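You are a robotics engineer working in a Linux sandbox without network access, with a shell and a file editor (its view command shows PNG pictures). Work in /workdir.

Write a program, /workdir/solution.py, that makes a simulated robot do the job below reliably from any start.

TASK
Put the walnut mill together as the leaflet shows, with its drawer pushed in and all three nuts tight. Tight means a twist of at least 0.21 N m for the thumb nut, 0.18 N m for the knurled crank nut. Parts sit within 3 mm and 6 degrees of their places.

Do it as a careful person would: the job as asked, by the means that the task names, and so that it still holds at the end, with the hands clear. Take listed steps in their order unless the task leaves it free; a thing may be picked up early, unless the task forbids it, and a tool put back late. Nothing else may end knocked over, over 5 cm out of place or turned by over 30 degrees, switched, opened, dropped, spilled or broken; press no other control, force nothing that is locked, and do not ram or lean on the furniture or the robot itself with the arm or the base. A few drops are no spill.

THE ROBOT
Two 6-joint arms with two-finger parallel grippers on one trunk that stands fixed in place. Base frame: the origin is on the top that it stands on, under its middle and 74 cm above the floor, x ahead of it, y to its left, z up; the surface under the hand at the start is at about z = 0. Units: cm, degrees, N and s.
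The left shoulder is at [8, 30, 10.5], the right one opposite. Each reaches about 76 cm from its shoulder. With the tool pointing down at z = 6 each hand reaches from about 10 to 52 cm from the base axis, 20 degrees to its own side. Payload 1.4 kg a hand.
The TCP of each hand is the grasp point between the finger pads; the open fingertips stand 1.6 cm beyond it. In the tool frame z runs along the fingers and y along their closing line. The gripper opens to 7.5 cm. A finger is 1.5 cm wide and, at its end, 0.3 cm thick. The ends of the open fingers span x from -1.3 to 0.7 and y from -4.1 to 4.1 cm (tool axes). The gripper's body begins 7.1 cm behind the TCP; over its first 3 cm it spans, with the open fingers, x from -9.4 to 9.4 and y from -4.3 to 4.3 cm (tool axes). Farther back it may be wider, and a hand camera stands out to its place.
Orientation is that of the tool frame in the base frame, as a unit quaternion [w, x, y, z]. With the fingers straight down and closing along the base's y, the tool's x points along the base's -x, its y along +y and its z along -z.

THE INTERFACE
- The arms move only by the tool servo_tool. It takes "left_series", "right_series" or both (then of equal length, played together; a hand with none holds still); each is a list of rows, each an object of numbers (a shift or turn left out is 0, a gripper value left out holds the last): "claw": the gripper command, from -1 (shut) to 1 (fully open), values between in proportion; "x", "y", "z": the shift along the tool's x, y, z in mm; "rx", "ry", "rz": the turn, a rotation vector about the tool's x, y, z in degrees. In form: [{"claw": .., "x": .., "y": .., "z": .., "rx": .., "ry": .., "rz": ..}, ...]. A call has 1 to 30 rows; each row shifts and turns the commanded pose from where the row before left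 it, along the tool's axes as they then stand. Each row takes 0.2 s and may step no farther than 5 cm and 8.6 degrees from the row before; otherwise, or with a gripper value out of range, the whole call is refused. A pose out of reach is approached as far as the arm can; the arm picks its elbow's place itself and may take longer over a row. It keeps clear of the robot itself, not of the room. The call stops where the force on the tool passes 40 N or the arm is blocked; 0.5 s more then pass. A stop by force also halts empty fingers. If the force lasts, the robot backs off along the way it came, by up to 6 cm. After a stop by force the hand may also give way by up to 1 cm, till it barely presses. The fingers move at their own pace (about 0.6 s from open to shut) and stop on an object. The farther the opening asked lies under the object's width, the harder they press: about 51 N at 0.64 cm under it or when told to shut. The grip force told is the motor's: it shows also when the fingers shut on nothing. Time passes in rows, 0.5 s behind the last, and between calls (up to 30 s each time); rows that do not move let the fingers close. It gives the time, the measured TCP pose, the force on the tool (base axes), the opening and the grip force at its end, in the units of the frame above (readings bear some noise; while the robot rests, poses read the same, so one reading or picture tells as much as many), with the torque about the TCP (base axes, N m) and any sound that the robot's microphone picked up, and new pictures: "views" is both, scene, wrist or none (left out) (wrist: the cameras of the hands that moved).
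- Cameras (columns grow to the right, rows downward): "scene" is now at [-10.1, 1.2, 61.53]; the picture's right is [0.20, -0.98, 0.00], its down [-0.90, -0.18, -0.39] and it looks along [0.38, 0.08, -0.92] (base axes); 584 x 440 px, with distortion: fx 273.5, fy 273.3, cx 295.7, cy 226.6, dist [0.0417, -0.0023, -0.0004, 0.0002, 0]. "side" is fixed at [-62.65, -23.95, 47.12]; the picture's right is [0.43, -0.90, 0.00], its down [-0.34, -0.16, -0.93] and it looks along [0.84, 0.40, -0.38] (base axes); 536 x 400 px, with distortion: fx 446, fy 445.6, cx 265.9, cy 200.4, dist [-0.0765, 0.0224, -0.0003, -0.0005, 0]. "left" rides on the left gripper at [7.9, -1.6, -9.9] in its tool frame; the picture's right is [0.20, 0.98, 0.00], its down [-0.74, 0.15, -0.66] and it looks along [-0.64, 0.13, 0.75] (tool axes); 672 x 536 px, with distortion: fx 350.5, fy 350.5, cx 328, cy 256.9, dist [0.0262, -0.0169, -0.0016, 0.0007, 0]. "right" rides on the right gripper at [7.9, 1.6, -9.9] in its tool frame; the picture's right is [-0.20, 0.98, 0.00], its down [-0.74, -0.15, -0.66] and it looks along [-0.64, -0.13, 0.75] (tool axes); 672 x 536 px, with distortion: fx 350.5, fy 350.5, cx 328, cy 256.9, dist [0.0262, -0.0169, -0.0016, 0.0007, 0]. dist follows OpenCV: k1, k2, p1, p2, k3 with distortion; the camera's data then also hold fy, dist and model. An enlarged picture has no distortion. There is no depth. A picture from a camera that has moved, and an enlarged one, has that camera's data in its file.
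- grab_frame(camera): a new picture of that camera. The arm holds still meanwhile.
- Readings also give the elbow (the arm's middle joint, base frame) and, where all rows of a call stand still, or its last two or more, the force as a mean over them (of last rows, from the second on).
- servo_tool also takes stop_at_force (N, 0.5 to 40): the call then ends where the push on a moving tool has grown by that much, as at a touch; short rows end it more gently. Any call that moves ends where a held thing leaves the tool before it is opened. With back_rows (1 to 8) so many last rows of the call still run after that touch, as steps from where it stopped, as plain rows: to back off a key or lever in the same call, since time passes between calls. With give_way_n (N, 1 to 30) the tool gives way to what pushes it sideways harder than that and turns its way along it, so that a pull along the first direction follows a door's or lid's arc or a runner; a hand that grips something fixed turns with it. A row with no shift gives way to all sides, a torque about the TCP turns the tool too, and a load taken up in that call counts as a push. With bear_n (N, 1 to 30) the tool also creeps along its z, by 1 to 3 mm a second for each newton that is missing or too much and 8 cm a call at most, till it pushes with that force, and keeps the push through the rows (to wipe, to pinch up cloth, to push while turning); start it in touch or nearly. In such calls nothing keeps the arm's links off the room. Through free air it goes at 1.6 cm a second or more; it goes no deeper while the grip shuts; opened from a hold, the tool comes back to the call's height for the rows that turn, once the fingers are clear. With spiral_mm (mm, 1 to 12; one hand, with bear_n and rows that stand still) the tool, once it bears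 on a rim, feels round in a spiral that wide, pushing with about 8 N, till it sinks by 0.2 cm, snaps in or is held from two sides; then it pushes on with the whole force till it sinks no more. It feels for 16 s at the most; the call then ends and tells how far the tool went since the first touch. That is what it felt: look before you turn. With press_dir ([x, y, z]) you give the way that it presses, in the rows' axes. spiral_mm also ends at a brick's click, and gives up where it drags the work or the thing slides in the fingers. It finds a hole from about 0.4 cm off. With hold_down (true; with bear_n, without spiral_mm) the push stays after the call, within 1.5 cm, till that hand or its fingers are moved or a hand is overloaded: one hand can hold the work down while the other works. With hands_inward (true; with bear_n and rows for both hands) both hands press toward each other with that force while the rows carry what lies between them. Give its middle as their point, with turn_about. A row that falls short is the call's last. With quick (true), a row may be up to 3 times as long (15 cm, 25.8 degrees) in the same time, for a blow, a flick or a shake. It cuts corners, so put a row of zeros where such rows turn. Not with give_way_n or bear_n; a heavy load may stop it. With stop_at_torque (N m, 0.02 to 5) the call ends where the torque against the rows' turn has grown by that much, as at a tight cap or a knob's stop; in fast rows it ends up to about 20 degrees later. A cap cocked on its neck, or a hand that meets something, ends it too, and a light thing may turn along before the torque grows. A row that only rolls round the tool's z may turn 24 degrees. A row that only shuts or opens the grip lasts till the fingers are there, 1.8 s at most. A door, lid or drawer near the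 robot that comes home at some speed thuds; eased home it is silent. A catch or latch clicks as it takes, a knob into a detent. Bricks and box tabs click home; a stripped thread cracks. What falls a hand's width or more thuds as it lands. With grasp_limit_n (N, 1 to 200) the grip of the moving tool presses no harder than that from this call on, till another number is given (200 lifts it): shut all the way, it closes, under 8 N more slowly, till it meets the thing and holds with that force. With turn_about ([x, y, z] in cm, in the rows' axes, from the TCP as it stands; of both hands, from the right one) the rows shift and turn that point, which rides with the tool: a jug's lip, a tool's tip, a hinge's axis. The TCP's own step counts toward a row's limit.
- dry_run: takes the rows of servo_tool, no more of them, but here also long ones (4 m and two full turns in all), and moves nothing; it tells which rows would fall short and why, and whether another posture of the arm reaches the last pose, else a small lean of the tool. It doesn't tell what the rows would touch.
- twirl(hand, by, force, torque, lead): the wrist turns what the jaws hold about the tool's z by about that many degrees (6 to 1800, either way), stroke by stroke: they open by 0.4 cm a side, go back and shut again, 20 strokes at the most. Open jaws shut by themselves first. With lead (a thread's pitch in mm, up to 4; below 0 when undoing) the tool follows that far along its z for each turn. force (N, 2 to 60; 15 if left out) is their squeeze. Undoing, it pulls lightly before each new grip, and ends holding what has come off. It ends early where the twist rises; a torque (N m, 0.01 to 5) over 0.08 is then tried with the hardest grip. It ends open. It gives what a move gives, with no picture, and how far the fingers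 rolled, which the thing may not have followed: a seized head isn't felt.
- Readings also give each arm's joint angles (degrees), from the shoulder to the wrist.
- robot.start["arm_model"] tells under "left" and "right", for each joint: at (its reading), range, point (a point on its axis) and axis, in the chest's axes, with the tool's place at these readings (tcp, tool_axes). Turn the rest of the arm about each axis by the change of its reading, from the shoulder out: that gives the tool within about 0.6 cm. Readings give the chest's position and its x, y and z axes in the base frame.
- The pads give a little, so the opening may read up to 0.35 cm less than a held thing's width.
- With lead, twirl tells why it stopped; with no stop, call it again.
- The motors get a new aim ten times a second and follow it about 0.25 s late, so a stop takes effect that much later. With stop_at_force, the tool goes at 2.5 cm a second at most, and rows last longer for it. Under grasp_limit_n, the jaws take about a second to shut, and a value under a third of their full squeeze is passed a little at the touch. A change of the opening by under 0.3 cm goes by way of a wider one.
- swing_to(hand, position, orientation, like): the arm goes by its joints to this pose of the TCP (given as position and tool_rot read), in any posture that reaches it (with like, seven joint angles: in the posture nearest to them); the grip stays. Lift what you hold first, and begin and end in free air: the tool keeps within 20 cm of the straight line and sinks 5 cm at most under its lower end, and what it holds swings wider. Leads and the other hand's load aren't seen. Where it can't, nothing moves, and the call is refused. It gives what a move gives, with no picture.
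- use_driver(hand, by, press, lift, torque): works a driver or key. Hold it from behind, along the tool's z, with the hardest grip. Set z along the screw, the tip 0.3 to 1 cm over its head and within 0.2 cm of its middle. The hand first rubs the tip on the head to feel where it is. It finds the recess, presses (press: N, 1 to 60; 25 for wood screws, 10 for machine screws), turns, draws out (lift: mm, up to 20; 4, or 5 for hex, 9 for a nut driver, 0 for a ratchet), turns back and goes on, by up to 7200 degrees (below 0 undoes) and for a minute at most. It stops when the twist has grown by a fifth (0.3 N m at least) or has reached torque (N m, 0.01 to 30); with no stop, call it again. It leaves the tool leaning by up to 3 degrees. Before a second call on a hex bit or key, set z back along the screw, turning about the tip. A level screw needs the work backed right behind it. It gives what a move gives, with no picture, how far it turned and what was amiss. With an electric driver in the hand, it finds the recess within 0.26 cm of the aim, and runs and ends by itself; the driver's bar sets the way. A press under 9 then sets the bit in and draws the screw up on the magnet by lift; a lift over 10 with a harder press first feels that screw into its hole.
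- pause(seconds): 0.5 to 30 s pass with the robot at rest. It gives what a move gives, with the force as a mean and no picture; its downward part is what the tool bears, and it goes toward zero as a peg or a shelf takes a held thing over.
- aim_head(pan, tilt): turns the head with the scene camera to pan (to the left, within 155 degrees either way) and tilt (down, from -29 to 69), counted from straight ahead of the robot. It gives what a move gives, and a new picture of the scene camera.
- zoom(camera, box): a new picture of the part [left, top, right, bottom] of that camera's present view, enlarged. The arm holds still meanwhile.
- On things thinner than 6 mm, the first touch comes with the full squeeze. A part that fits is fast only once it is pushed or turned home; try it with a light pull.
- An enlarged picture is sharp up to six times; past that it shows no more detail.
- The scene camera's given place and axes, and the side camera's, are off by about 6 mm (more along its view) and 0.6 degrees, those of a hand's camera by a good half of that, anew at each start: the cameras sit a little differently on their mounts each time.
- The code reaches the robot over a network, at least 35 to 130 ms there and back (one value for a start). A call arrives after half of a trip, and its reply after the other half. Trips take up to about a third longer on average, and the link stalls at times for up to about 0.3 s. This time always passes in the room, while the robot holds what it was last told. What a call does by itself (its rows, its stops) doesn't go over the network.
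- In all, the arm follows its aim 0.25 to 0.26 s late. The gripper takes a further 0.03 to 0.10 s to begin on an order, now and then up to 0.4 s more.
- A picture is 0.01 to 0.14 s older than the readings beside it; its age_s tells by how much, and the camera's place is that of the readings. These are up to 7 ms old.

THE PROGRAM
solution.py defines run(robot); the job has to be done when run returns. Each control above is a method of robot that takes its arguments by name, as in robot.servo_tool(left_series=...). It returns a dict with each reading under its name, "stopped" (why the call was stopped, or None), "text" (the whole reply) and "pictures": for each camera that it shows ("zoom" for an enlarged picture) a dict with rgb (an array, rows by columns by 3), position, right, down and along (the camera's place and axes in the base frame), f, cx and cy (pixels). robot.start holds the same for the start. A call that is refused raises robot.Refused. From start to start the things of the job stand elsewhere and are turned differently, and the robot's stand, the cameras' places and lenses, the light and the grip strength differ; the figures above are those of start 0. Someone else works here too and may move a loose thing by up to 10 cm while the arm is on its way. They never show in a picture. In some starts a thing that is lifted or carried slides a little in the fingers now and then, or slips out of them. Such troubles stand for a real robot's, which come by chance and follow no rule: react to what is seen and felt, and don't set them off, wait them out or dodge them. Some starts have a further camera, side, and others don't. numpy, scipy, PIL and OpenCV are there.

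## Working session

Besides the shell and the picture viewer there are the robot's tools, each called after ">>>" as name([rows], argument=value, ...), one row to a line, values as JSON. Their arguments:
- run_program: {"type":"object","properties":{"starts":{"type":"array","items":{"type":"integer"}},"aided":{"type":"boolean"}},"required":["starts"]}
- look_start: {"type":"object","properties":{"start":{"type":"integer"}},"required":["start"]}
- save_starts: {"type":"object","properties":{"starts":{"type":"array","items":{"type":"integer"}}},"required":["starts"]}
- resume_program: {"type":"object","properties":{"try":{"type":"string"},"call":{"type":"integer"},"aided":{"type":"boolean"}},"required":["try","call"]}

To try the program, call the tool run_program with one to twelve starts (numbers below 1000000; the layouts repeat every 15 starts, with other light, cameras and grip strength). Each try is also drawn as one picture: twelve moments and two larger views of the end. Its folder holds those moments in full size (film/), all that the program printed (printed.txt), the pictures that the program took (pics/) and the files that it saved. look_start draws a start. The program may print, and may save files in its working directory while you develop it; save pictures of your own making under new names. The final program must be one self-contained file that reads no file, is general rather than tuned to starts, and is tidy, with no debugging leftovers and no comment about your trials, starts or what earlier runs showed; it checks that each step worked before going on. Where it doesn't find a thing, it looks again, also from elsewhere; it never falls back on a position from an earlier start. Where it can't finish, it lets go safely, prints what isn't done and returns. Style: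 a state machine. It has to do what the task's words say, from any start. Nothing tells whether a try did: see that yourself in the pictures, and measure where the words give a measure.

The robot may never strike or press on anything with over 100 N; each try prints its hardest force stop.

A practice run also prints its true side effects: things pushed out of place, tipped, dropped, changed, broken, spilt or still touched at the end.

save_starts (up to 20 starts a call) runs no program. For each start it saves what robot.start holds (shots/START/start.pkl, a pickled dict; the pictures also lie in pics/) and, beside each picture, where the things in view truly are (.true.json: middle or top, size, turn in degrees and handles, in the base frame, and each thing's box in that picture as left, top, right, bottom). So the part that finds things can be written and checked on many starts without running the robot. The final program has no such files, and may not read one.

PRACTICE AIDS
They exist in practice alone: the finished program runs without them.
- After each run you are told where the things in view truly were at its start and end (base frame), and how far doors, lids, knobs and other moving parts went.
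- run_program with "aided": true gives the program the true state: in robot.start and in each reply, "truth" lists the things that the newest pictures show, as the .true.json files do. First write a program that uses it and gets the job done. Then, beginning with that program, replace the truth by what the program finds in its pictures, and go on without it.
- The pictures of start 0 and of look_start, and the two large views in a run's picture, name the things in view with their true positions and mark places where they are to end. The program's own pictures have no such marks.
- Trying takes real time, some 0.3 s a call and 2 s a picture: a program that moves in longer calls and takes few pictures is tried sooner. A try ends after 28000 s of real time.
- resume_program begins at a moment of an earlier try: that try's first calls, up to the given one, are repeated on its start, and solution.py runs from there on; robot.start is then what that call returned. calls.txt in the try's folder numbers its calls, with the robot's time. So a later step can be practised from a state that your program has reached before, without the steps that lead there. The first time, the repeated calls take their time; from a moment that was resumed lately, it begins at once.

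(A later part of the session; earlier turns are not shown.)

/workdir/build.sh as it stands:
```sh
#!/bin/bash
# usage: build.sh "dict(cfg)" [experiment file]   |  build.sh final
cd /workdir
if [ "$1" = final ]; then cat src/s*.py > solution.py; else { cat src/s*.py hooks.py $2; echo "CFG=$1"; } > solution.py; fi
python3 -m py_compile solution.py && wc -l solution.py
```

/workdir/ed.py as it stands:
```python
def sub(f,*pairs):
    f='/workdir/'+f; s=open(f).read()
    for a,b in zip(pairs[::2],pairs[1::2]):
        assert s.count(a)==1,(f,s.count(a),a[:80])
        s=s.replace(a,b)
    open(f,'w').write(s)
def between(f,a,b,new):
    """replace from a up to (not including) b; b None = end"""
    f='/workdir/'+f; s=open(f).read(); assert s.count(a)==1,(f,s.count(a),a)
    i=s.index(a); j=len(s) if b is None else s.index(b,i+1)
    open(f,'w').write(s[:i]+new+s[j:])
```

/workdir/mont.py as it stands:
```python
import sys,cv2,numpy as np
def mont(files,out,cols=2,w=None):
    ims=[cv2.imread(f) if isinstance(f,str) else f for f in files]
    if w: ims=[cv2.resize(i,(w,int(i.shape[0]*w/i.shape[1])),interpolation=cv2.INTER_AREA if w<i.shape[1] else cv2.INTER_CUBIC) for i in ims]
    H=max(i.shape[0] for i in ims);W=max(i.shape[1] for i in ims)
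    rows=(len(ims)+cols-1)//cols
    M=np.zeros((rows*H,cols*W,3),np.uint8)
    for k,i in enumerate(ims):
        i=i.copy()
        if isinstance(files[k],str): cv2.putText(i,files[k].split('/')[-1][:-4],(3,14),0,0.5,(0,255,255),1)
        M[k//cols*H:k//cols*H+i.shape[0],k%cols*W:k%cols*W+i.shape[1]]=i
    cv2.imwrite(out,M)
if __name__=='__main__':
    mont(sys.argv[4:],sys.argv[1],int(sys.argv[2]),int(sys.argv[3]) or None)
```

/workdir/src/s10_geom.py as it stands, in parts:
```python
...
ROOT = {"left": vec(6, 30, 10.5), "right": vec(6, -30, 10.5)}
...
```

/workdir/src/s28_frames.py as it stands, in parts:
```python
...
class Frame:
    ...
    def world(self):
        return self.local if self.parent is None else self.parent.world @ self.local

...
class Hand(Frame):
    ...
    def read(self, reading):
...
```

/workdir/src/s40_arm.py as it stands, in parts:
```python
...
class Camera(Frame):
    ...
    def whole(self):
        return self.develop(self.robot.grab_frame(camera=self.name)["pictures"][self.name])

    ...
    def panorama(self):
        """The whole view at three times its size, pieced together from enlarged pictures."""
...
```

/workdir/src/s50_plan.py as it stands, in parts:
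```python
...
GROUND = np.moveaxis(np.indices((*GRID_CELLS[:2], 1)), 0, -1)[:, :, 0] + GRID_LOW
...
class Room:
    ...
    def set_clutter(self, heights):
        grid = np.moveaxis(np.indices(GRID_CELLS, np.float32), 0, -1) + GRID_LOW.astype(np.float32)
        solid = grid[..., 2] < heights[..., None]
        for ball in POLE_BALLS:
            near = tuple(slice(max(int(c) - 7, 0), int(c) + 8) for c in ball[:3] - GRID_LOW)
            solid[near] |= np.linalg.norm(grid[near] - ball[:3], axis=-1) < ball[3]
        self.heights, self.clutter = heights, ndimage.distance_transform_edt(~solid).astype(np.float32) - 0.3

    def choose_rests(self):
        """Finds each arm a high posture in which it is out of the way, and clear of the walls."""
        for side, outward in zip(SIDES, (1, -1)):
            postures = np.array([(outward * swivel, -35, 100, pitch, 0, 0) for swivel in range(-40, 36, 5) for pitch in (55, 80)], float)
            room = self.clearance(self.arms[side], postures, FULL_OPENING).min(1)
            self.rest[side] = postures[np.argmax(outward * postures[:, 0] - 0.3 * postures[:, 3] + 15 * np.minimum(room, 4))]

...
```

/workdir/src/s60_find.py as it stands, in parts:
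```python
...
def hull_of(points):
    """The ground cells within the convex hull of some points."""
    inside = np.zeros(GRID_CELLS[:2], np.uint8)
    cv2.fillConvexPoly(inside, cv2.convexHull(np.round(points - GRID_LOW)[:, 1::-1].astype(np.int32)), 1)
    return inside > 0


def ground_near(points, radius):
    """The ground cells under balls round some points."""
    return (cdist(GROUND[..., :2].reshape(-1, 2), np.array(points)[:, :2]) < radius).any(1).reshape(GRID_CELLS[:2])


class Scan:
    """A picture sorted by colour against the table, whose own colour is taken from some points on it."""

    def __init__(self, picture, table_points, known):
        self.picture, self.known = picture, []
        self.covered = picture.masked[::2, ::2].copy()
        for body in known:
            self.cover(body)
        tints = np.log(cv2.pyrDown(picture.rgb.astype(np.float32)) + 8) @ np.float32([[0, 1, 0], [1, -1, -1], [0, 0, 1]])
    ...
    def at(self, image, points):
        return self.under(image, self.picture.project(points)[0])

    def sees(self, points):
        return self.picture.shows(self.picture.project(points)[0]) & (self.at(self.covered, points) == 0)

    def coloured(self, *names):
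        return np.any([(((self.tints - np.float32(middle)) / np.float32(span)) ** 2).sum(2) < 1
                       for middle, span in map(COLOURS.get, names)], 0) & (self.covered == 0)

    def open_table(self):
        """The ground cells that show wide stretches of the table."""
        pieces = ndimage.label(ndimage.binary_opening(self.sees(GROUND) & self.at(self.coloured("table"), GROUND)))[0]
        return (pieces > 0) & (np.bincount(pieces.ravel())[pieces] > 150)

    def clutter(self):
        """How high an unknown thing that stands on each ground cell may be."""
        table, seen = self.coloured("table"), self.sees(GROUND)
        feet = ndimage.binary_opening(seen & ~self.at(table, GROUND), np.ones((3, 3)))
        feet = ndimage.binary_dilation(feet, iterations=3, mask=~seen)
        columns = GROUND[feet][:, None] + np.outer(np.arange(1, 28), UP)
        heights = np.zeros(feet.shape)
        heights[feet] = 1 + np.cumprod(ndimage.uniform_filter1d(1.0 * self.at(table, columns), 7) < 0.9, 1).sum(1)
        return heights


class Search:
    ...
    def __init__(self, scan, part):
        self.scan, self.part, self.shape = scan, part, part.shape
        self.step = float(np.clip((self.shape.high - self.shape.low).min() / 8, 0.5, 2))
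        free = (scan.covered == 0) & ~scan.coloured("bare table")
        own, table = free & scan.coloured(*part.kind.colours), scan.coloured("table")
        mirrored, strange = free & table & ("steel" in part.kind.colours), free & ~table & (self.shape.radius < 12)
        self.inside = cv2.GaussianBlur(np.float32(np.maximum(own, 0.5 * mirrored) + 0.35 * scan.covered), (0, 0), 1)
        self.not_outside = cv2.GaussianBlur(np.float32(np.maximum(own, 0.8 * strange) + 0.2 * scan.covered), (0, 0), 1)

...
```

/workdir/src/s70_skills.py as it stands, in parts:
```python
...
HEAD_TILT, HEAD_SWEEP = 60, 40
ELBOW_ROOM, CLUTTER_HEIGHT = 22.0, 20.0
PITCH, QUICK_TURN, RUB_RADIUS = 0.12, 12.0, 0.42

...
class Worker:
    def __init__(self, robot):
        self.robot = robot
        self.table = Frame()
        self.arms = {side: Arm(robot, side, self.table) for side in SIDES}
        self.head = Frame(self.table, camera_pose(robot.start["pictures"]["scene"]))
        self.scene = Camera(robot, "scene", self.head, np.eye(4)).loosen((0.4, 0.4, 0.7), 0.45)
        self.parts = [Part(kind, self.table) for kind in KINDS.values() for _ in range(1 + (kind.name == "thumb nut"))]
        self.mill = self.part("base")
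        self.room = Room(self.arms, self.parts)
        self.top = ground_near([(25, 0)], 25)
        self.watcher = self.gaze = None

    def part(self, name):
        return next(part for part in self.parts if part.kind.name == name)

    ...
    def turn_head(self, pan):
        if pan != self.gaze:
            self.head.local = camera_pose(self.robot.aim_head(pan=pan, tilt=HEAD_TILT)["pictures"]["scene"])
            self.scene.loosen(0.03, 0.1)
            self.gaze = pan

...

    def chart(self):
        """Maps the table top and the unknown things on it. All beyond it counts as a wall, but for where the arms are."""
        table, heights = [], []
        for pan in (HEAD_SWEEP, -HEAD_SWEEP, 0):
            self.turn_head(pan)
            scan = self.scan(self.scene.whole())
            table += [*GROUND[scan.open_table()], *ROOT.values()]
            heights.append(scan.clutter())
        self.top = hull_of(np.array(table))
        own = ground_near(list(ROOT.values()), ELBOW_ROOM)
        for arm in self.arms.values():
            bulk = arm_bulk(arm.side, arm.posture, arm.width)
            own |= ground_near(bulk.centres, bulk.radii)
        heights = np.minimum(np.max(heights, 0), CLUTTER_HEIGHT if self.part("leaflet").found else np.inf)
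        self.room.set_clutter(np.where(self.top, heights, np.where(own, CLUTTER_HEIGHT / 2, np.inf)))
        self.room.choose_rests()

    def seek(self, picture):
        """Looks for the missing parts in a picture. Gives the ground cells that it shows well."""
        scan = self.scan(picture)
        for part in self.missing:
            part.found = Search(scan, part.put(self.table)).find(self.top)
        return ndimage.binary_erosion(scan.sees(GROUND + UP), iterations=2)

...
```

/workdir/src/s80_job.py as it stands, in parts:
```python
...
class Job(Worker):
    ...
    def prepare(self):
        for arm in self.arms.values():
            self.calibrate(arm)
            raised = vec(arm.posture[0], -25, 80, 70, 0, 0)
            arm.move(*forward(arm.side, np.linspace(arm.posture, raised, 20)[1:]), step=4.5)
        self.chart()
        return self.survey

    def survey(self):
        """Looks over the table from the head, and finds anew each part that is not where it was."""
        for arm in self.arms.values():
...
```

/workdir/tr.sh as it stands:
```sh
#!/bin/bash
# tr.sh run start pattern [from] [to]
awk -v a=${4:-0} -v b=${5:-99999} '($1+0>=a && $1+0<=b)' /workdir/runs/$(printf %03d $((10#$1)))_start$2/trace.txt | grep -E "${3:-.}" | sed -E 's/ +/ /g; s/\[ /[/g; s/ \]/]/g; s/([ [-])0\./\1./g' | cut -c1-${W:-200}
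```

```bash
cd /workdir && for s in 23 28 44 19; do echo == $s; W=190 ./tr.sh 19 $s 'FIND|CHART|PRINT|!!|move|LOOK'; done | cut -c1-190 | head -80; python3 mont.py /tmp/m.jpg 3 513 runs/019_start*/look/*chart.png
```

```text
== 23
5 move<prepare l 21 pad [31.62 29.8 35.43] lag [-.01 -.05 -.18] w 4.0 F [-.2 1.6 -4.1] Tz -.09 
10 move<prepare r 21 pad [31.73 -29.72 35.37] lag [.09 .08 -.24] w 4.0 F [-.7 -.5 -.8] Tz .02 
16 CHART [35. 55.] [-35. 80.]
17 move<travel l 18 pad [27.36 45. 31.96] lag [-.08 -.01 .17] w 4.0 F [3.3 -.7 5.4] Tz .09 
17 PRINT survey: the right arm finds no clear way
19 move<let_go l 7 pad [24.82 43.23 37.11] lag [.02 -.02 .17] w 5.51 F [.4 -1. -3.2] Tz .01 
21 move<let_go r 7 pad [28.85 -29.86 40.82] lag [.07 -.08 .07] w 5.51 F [-.3 .8 -1.5] Tz .0 
22 move<travel l 10 pad [27.42 44.98 31.75] lag [-.01 -.03 -.03] w 5.51 F [-.3 .9 1.1] Tz .07 
22 PRINT survey: the right arm finds no clear way
22 PRINT until 0 28
== 28
5 move<prepare l 21 pad [31.15 25.03 35.3] lag [. -. -.31] w 4.01 F [.5 -.5 .3] Tz .03 
10 move<prepare r 21 pad [31.55 -29.87 35.43] lag [-.08 -.09 -.18] w 4.01 F [-1.2 1.3 -3.6] Tz -.04 
16 CHART [35. 55.] [-35. 55.]
17 move<travel l 21 pad [29.87 41.61 33.72] lag [2.43 -3.4 1.94] w 3.84 F [8.6 -11.4 5.3] Tz .04 
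18 move<travel l 3 pad [29.87 41.61 33.72] lag [2.43 -3.4 1.94] w 3.86 F [6.2 -10.8 3.8] Tz -.03 
18 PRINT survey: the left arm was stopped on its way
20 move<let_go l 7 pad [26.66 40.53 39.03] lag [-.13 .97 .15] w 5.35 F [-1.2 .8 -8.2] Tz -.08 
21 move<let_go l 3 pad [26.7 40.62 39.06] lag [-.09 1.06 .18] w 5.35 F [-.2 -.3 -2.1] Tz .0 
23 move<let_go r 7 pad [28.76 -29.9 40.83] lag [.11 -.04 .11] w 5.5 F [.1 .3 -2.7] Tz -.02 
24 move<travel l 11 pad [28.33 42.79 38.73] lag [.89 -2.22 6.94] w 5.23 F [-4.8 -15.5 9.6] Tz .73 
25 move<travel l 3 pad [28.33 42.79 38.73] lag [.89 -2.22 6.94] w 5.23 F [-4.6 -14.6 8.5] Tz .79 
25 PRINT survey: the left arm was stopped on its way
25 PRINT until 0 31
== 44
5 move<prepare l 21 pad [19.27 52.02 35.32] lag [.01 .08 -.29] w 4.0 F [-.8 1.9 .7] Tz -.06 
10 move<prepare r 21 pad [31.61 -29.73 35.33] lag [-.03 .04 -.28] w 4.0 F [.5 -1. -2.9] Tz .02 
16 CHART [35. 80.] [-30. 80.]
17 move<travel l 13 pad [20.34 40.04 25.5] lag [-.01 -. .5] w 4.0 F [.2 -.7 .] Tz -.05 
17 PRINT survey: the right arm finds no clear way
19 !! left hand out of reach, approached as far as the arm can: row 4 (row 4: joint 4 at its end (1 is at the shoulder); short by 1.2 cm and .0 degrees)
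19 move<let_go l 7 pad [19.38 39.32 28.57] lag [. . .] w 5.49 F [-.6 .4 -2.1] Tz -.04 
21 move<let_go r 7 pad [28.84 -29.71 40.92] lag [.11 .04 .28] w 5.49 F [-.8 -.5 -2.3] Tz .01 
22 move<travel l 6 pad [20.26 40.03 25.06] lag [-.09 -.01 .07] w 5.49 F [.4 -3. -5.6] Tz .13 
23 move<travel r 12 pad [21.02 -38.74 24.97] lag [-.14 .02 -.03] w 5.49 F [-1.1 .4 1.4] Tz .04 
34 FIND base True pre 1.11 ['1.11/0.81 e0.6 T0'] [21.15 17.9 9.43]
35 FIND leaflet True pre 1.25 ['1.26/0.94 e-1.0 T2'] [63.1 23.39 13.28]
36 FIND drawer True pre 1.25 ['1.24/0.94 e1.0 T0'] [22.05 39.9 2.25]
37 FIND block True pre 1.28 ['1.27/0.88 e0.9 T1'] [41.35 6.87 1.52]
38 FIND bridge True pre 1.31 ['1.33/0.96 e0.7 T0'] [37.45 -6.9 .52]
39 FIND crank True pre 1.24 ['1.19/0.84 e0.8 T0'] [49.29 -4.9 2.26]
40 FIND hopper False pre .71 ['0.67/0.66 e1.8 T1'] 
41 FIND spindle True pre 1.08 ['1.04/0.76 e1.2 T96'] [42.7 38.18 1.34]
42 FIND burr ring True pre 1.02 ['1.07/0.93 e1.8 T0'] [22.41 61.38 1.]
43 FIND bushing True pre 1.24 ['1.31/0.96 e1.7 T0'] [31.97 51.61 1.04]
44 FIND thumb nut True pre 1.11 ['1.17/0.85 e1.2 T0'] [36.69 24.08 .7]
45 FIND thumb nut True pre 1.05 ['1.19/0.84 e1.3 T0'] [45.74 17.33 .7]
46 FIND crank nut True pre 1.20 ['1.24/0.89 e0.7 T0'] [23.21 1.89 .7]
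57 FIND hopper False pre .47 [] 
69 FIND hopper False pre .66 ['0.64/0.62 e1.0 T0'] 
71 move<travel l 35 pad [11.82 54.8 14.31] lag [-.03 .11 .19] w 7.5 F [.4 .9 .9] Tz .0 
72 LOOK True 1 base=0.00 .0 dhand [2.16 -.53 -2.28] dlocal [-.02 -.01 . . . .01] 
72 FIND hopper False pre .31 [] 
73 move<travel l 30 pad [20.43 40.18 24.85] lag [.11 .02 -.1] w 7.5 F [-2. 2.8 .7] Tz -.13 
74 move<travel l 28 pad [2.14 57.03 10.4] lag [-.01 -.24 -.08] w 7.5 F [-2.1 -5.6 -3.7] Tz -.05 
75 LOOK True 1 base=0.00 .0 dhand [. . .01] dlocal [-. . -. -. -. .] 
75 FIND hopper False pre .31 [] 
77 move<travel l 35 pad [20.33 40.25 25.06] lag [-.07 .28 .04] w 7.5 F [.3 -1.5 1.7] Tz .06 
78 move<travel l 29 pad [12.12 53.27 12.51] lag [-.02 -.3 .09] w 7.5 F [-.1 .7 .9] Tz .03 
79 LOOK True 1 base=0.00 .0 dhand [1.19 -.61 2.16] dlocal [-.22 .18 -. -.02 -. .34] 
80 FIND hopper True pre .86 ['0.92/0.82 e1.6 T1'] [45.24 56.99 2.74]
82 move<travel l 33 pad [20.59 40.24 24.89] lag [.22 .16 -.08] w 7.5 F [-.5 2.4 .6] Tz -.14 
87 CHART [35. 55.] [-35. 80.]
87 PRINT until 0 136
== 19
5 move<prepare l 21 pad [31.66 29.75 35.52] lag [.03 -.04 -.09] w 4.0 F [.4 -.3 1.8] Tz -.01 
10 move<prepare r 21 pad [31.61 -29.78 35.4] lag [-.03 .02 -.21] w 4.0 F [.8 .4 1.] Tz .04 
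16 CHART [35. 55.] [-20. 55.]
17 move<travel l 11 pad [27.4 44.96 31.92] lag [-.04 -.05 .13] w 4.0 F [1.8 -.8 4.7] Tz .13 
18 move<travel r 8 pad [30.55 -38.95 31.93] lag [-.04 -. .14] w 4.0 F [1.2 .3 2.7] Tz -.01 
29 FIND base True pre 1.14 ['1.14/0.81 e0.4 T0'] [19. 19.07 9.42]
30 FIND leaflet True pre 1.26 ['1.26/0.96 e0.6 T0'] [55.36 -8.82 13.27]
31 FIND drawer True pre 1.21 ['1.22/0.86 e1.1 T0'] [41.74 38.89 2.19]
32 FIND block True pre 1.33 ['1.36/0.96 e0.2 T0'] [26.35 -9.45 1.51]
33 FIND bridge True pre 1.33 ['1.34/0.97 e0.1 T0'] [19.9 -24.93 .5]
34 FIND crank True pre 1.18 ['1.24/0.87 e0.3 T0'] [32.03 -4.66 2.21]
35 FIND hopper True pre .95 ['0.94/0.85 e0.7 T0'] [65.8 33.63 2.74]
36 FIND spindle True pre .94 ['1.09/0.84 e0.4 T87'] [9.8 -13.24 1.45]
37 FIND burr ring True pre .99 ['1.14/0.84 e0.4 T0'] [44.55 7.48 .99]
```

View /tmp/m.jpg

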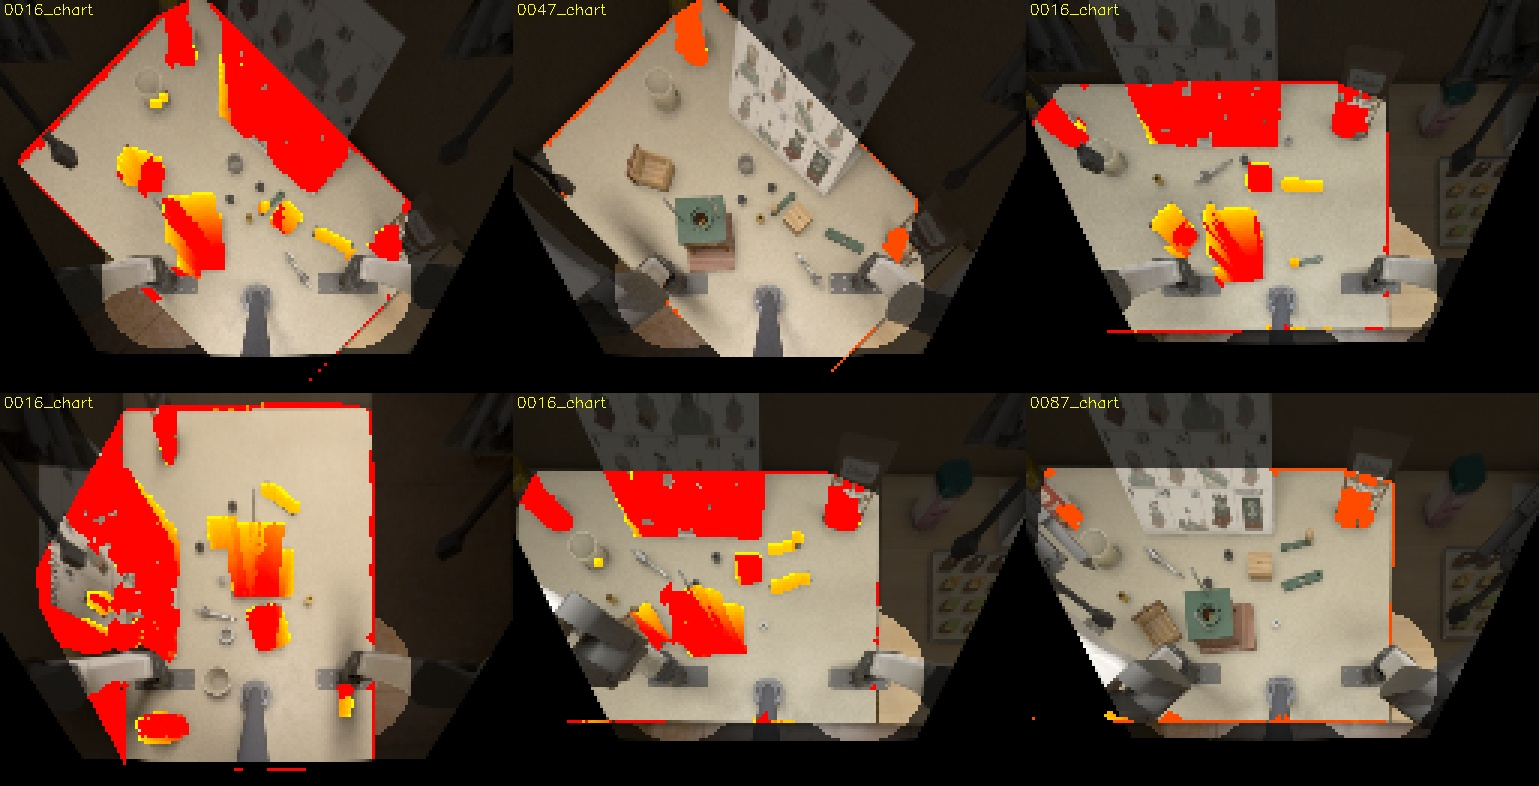

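```bash
cd /workdir && cat > /tmp/e.py <<'E'
from ed import *
between('src/s70_skills.py','    def chart(self):','    def seek(','''    def chart(self):
        """Maps the table top and the unknown things on it.

        All beyond it counts as a wall, but for where the arms started, and the side from which the leaflet is read.
        """
        votes, heights, leaflet = 0, 0, self.part("leaflet")
        for pan in (HEAD_SWEEP, -HEAD_SWEEP, 0):
            self.turn_head(pan)
            scan = self.scan(self.scene.whole())
            votes += 2 * scan.at(scan.coloured("table"), GROUND) * scan.sees(GROUND) - scan.sees(GROUND)
            heights = np.maximum(heights, scan.clutter(20 if leaflet.found else 28))
        self.top = table_top(votes)
        free = GROUND[self.top | self.own_ground]
        free = hull_of(np.vstack([free, free - 25 * leaflet.found * leaflet.world[:3, 1]]))
        rim = ndimage.binary_dilation(self.top, iterations=4) & ~ndimage.binary_erosion(self.top, iterations=3)
        self.room.set_clutter(np.select([~free, rim, self.top], [np.inf, 0, heights], 10))
        self.room.choose_rests()

''')
sub('src/s70_skills.py','ELBOW_ROOM, CLUTTER_HEIGHT = 22.0, 20.0\n','','''        self.top = ground_near([(25, 0)], 25)
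''','''        self.top, self.own_ground = ground_near([(25, 0)], 25), ground_near(list(ROOT.values()), 16)
        for arm in self.arms.values():
            self.own_ground |= ground_near(arm.bulk.shape.centres, arm.bulk.shape.radii + 4)
''')
sub('src/s60_find.py','''    def open_table(self):
        """The ground cells that show wide stretches of the table."""
        pieces = ndimage.label(ndimage.binary_opening(self.sees(GROUND) & self.at(self.coloured("table"), GROUND)))[0]
        return (pieces > 0) & (np.bincount(pieces.ravel())[pieces] > 150)

    def clutter(self):''','''    def clutter(self, most):''','np.arange(1, 28)','np.arange(1, most)','''class Scan:''','''def table_top(votes):
    """The convex stretch of ground cells that were mostly seen as table (positive) and not as something else (negative)."""
    pieces = ndimage.label(ndimage.binary_opening(votes > 0, iterations=2))[0]
    sizes = np.bincount(pieces.ravel(), minlength=2)[1:]
    top = pieces == 1 + sizes.argmax()
    top = hull_of(np.vstack([GROUND[top], *ROOT.values()]))
    for piece in 1 + np.flatnonzero(sizes > 60):
        wider = hull_of(GROUND[top | (pieces == piece)])
        added = np.sign(votes[wider & ~top])
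        if added.sum() > 0.4 * abs(added).sum():
            top = wider
    return top


class Scan:''','''        own, table = free & scan.coloured(*part.kind.colours), scan.coloured("table")
        mirrored, strange = free & table & ("steel" in part.kind.colours), free & ~table & (self.shape.radius < 12)
        self.inside = cv2.GaussianBlur(np.float32(np.maximum(own, 0.5 * mirrored) + 0.35 * scan.covered), (0, 0), 1)
''','''        alike, table = scan.coloured(*part.kind.colours), scan.coloured("table")
        own, strange = free & alike, free & ~table & (self.shape.radius < 12)
        alike |= free & table & ("steel" in part.kind.colours)  # Steel mirrors the table.
        self.inside = cv2.GaussianBlur(np.float32(np.maximum(own, 0.5 * alike) + 0.35 * scan.covered), (0, 0), 1)
''')
sub('src/s80_job.py','''        self.chart()
        return self.survey
''','''        self.chart()
        self.seek(self.scene.panorama())
        self.chart()
        return self.survey
''')
sub('src/s50_plan.py','for pitch in (55, 80)]','for pitch in (45, 60, 75)]','range(-40, 36, 5)','range(-40, 26, 5)')
E
PYTHONPATH=. python3 /tmp/e.py; ./build.sh "dict(until='name==\"choose\" or s.setbacks>1')"
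```

```text
2671 solution.py
```

>>> run_program(starts=[23,28,24,27])

```text
start 23: the program ran to its end; ended at 55 s after 63 calls; force stops 0; side effects: none; picture: runs/020_start23/film.png
truly, at the start (base frame, cm): walnut mill base middle [16.1, 13.7, 9.4], turned -86.0 degrees; nut drawer middle [24.2, 34.9, 2.3], turned 132.0 degrees; burr ring middle [6.6, 53.3, 1.0], turned 113.0 degrees; burr spindle middle [43.7, 22.1, 1.2], turned 36.0 degrees; mill hopper middle [46.1, 55.3, 2.7], turned 89.0 degrees; bridge bar middle [38.8, -7.3, 0.5], turned -95.0 degrees; brass bushing middle [40.5, 40.2, 1.1], turned -121.0 degrees; mill crank middle [13.5, -8.4, 2.2], turned 102.0 degrees; thumb nut middle [31.6, 23.3, 0.7], turned 91.0 degrees; thumb nut middle [47.2, 11.8, 0.7], turned -80.0 degrees; knurled crank nut middle [53.5, -2.7, 0.7], turned 84.0 degrees; bag of walnuts middle [57.0, -23.0, 9.5], turned -102.0 degrees; leaflet middle [62.2, 21.7, 13.3], turned -91.0 degrees; spindle block middle [40.5, 7.0, 1.5], turned -90.0 degrees; tea tin middle [59.0, -50.5, 5.8], turned -79.0 degrees; walnut baklava middle [36.4, -58.1, 1.7], turned -60.0 degrees
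truly, at the end (base frame, cm): walnut mill base middle [16.1, 13.7, 9.4], turned -86.0 degrees; nut drawer middle [24.2, 34.9, 2.3], turned 132.0 degrees; burr ring middle [6.6, 53.3, 1.0], turned 113.0 degrees; burr spindle middle [43.7, 22.1, 1.2], turned 36.0 degrees; mill hopper middle [46.1, 55.3, 2.7], turned 89.0 degrees; bridge bar middle [38.8, -7.3, 0.5], turned -95.0 degrees; brass bushing middle [40.5, 40.2, 1.1], turned -121.0 degrees; mill crank middle [13.5, -8.4, 2.2], turned 102.0 degrees; thumb nut middle [31.6, 23.3, 0.7], turned 91.0 degrees; thumb nut middle [47.2, 11.8, 0.7], turned -80.0 degrees; knurled crank nut middle [53.5, -2.7, 0.7], turned 84.0 degrees; bag of walnuts middle [57.0, -23.0, 9.5], turned -102.0 degrees; tea tin middle [59.0, -50.5, 5.8], turned -79.0 degrees; walnut baklava middle [36.4, -58.1, 1.7], turned -60.0 degrees; pistachio baklava middle [29.6, -58.1, 1.7], turned -60.0 degrees; chocolate baklava middle [43.2, -58.1, 1.7], turned -60.0 degrees
until 0 90

start 28: the program ran to its end; ended at 67 s after 89 calls; force stops 0; side effects: none; picture: runs/020_start28/film.png
truly, at the start (base frame, cm): walnut mill base middle [40.2, -2.6, 9.4], turned 2.0 degrees; nut drawer middle [22.6, -3.9, 2.3], turned 106.0 degrees; burr ring middle [20.0, 9.3, 1.0], turned -95.0 degrees; burr spindle middle [26.9, 12.9, 1.2], turned -13.0 degrees; mill hopper middle [4.5, 11.6, 2.7], turned 100.0 degrees; bridge bar middle [65.1, -8.3, 0.5], turned 51.0 degrees; brass bushing middle [31.2, -17.4, 1.1], turned 4.0 degrees; mill crank middle [54.4, -4.7, 2.2], turned 105.0 degrees; thumb nut middle [62.3, 7.3, 0.7], turned -66.0 degrees; thumb nut middle [49.0, 18.0, 0.7], turned -39.0 degrees; knurled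 crank nut middle [38.0, 10.9, 0.7], turned 42.0 degrees; leaflet middle [34.3, 35.4, 13.3], turned 0.0 degrees; spindle block middle [53.0, 10.5, 1.5], turned 0.0 degrees; cinnamon tin middle [-10.0, 27.0, 6.4], turned 11.0 degrees
truly, at the end (base frame, cm): walnut mill base middle [40.2, -2.6, 9.4], turned 2.0 degrees; nut drawer middle [22.6, -3.9, 2.3], turned 106.0 degrees; burr ring middle [20.0, 9.3, 1.0], turned -95.0 degrees; burr spindle middle [26.9, 12.9, 1.2], turned -13.0 degrees; mill hopper middle [4.5, 11.6, 2.7], turned 100.0 degrees; bridge bar middle [65.1, -8.3, 0.5], turned 51.0 degrees; brass bushing middle [31.2, -17.4, 1.1], turned 4.0 degrees; mill crank middle [54.4, -4.7, 2.2], turned 105.0 degrees; thumb nut middle [62.3, 7.3, 0.7], turned -66.0 degrees; thumb nut middle [49.0, 18.0, 0.7], turned -39.0 degrees; knurled crank nut middle [38.0, 10.9, 0.7], turned 42.0 degrees; leaflet middle [34.3, 35.4, 13.3], turned 0.0 degrees; spindle block middle [53.0, 10.5, 1.5], turned 0.0 degrees
until 0 124

start 24: the program ran to its end; ended at 56 s after 63 calls; force stops 0; side effects: none; picture: runs/020_start24/film.png
truly, at the start (base frame, cm): walnut mill base middle [30.5, 10.0, 9.4], turned 50.0 degrees; nut drawer middle [51.9, 21.6, 2.3], turned 123.0 degrees; burr ring middle [57.9, 37.0, 1.0], turned 133.0 degrees; burr spindle middle [15.5, 17.6, 1.2], turned 142.0 degrees; mill hopper middle [66.4, 27.6, 2.7], turned -37.0 degrees; bridge bar middle [20.8, -22.4, 0.5], turned -101.0 degrees; brass bushing middle [47.1, 34.8, 1.1], turned -161.0 degrees; mill crank middle [8.5, -7.1, 2.2], turned -81.0 degrees; thumb nut middle [9.4, 2.7, 0.7], turned -143.0 degrees; thumb nut middle [-2.8, -10.4,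 0.7], turned 122.0 degrees; knurled crank nut middle [18.8, 2.3, 0.7], turned 33.0 degrees; bag of walnuts middle [17.0, -42.4, 9.5], turned -147.0 degrees; spindle block middle [26.5, -9.5, 1.5], turned -135.0 degrees; leaflet middle [55.3, -7.4, 13.3], turned -128.0 degrees; cinnamon tin middle [82.7, 23.3, 6.4], turned -124.0 degrees
truly, at the end (base frame, cm): walnut mill base middle [30.5, 10.0, 9.4], turned 50.0 degrees; nut drawer middle [51.9, 21.6, 2.3], turned 123.0 degrees; burr ring middle [57.9, 37.0, 1.0], turned 133.0 degrees; burr spindle middle [15.5, 17.6, 1.2], turned 142.0 degrees; mill hopper middle [66.4, 27.6, 2.7], turned -37.0 degrees; bridge bar middle [20.8, -22.4, 0.5], turned -101.0 degrees; brass bushing middle [47.1, 34.8, 1.1], turned -161.0 degrees; mill crank middle [8.5, -7.1, 2.2], turned -81.0 degrees; thumb nut middle [9.4, 2.7, 0.7], turned -143.0 degrees; thumb nut middle [-2.8, -10.4, 0.7], turned 122.0 degrees; knurled crank nut middle [18.8, 2.3, 0.7], turned 33.0 degrees; bag of walnuts middle [17.0, -42.4, 9.5], turned -147.0 degrees; spindle block middle [26.5, -9.5, 1.5], turned -135.0 degrees
until 0 93

start 27: the program ran to its end; ended at 61 s after 63 calls; force stops 0; side effects: none; picture: runs/020_start27/film.png
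truly, at the start (base frame, cm): walnut mill base middle [26.8, 12.1, 9.4], turned -139.0 degrees; nut drawer middle [36.6, 28.3, 2.3], turned 141.0 degrees; burr ring middle [55.4, 45.2, 1.0], turned 3.0 degrees; burr spindle middle [9.3, -10.2, 1.2], turned 112.0 degrees; mill hopper middle [51.6, 18.2, 2.7], turned -98.0 degrees; bridge bar middle [29.9, -15.6, 0.5], turned 46.0 degrees; brass bushing middle [53.5, 33.6, 1.1], turned 80.0 degrees; mill crank middle [14.9, -15.1, 2.2], turned 75.0 degrees; thumb nut middle [44.5, 4.4, 0.7], turned -44.0 degrees; thumb nut middle [15.9, 0.9, 0.7], turned -62.0 degrees; knurled crank nut middle [41.9, -1.1, 0.7], turned -2.0 degrees; bag of walnuts middle [17.0, -42.4, 9.5], turned -147.0 degrees; spindle block middle [26.5, -9.5, 1.5], turned -135.0 degrees; leaflet middle [52.8, -13.8, 13.3], turned -133.0 degrees; cinnamon tin middle [82.7, 23.3, 6.4], turned -124.0 degrees
truly, at the end (base frame, cm): walnut mill base middle [26.8, 12.1, 9.4], turned -139.0 degrees; nut drawer middle [36.6, 28.3, 2.3], turned 141.0 degrees; burr ring middle [55.4, 45.2, 1.0], turned 3.0 degrees; burr spindle middle [9.3, -10.2, 1.2], turned 112.0 degrees; mill hopper middle [51.6, 18.2, 2.7], turned -98.0 degrees; bridge bar middle [29.9, -15.6, 0.5], turned 46.0 degrees; brass bushing middle [53.5, 33.6, 1.1], turned 80.0 degrees; mill crank middle [14.9, -15.1, 2.2], turned 75.0 degrees; thumb nut middle [44.5, 4.4, 0.7], turned -44.0 degrees; thumb nut middle [15.9, 0.9, 0.7], turned -62.0 degrees; knurled crank nut middle [41.9, -1.1, 0.7], turned -2.0 degrees; bag of walnuts middle [17.0, -42.4, 9.5], turned -147.0 degrees; spindle block middle [26.5, -9.5, 1.5], turned -135.0 degrees; leaflet middle [52.8, -13.8, 13.3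], turned -133.0 degrees
until 0 96
```

```bash
cd /workdir && cat > /tmp/s.sh <<'E'
cd /workdir; for d in runs/$1_start*; do echo == $d; grep -E 'FIND|CHART|PRINT|!!|LOOK' $d/trace.txt | grep -vE "True pre [0-9.]+ \['(1\.|0\.9)[0-9./]+ e(0|1|-1)\.[0-9] T(0|1|2|9[0-9])'\]" | cut -c1-150; done
E
bash /tmp/s.sh 020; python3 mont.py /tmp/m.jpg 2 513 $(for d in runs/020_start*; do ls $d/look/*chart.png | tail -1; done)
```

```text
== runs/020_start23
16   CHART [25. 45.] [-25.  45.]
33   FIND hopper True pre 0.87 ['0.77/0.69 e1.3 T0'] [46.38 56.54  2.73]
35   FIND burr ring True pre 0.79 ['0.78/0.70 e50.9 T0'] [-0.48  2.86  1.  ]
45   CHART [25. 45.] [ 0. 45.]
63   CHART [25. 45.] [ 0. 45.]
63 PRINT until 0 90
== runs/020_start24
16   CHART [25. 45.] [-20.  45.]
45   CHART [25. 45.] [-15.  45.]
63   CHART [25. 45.] [-15.  45.]
63 PRINT until 0 93
== runs/020_start27
16   CHART [25. 45.] [-20.  45.]
45   CHART [25. 45.] [-20.  75.]
63   CHART [25. 45.] [-20.  45.]
63 PRINT until 0 96
== runs/020_start28
16   CHART [25. 45.] [-25.  45.]
32   FIND crank False pre 0.60 ['0.49/0.41 e50.5 T0'] 
45   CHART [10. 45.] [-25.  45.]
59   FIND crank False pre 0.64 ['0.46/0.33 e51.0 T0', '0.55/0.52 e42.6 T167'] 
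72   FIND crank False pre 0.60 ['0.53/0.40 e59.0 T0', '0.40/0.40 e52.3 T163'] 
84   FIND crank True pre 0.73 ['0.71/0.62 e2.7 T0'] [52.42 -6.55  2.19]
89   CHART [25. 45.] [-25.  45.]
89 PRINT until 0 124
```

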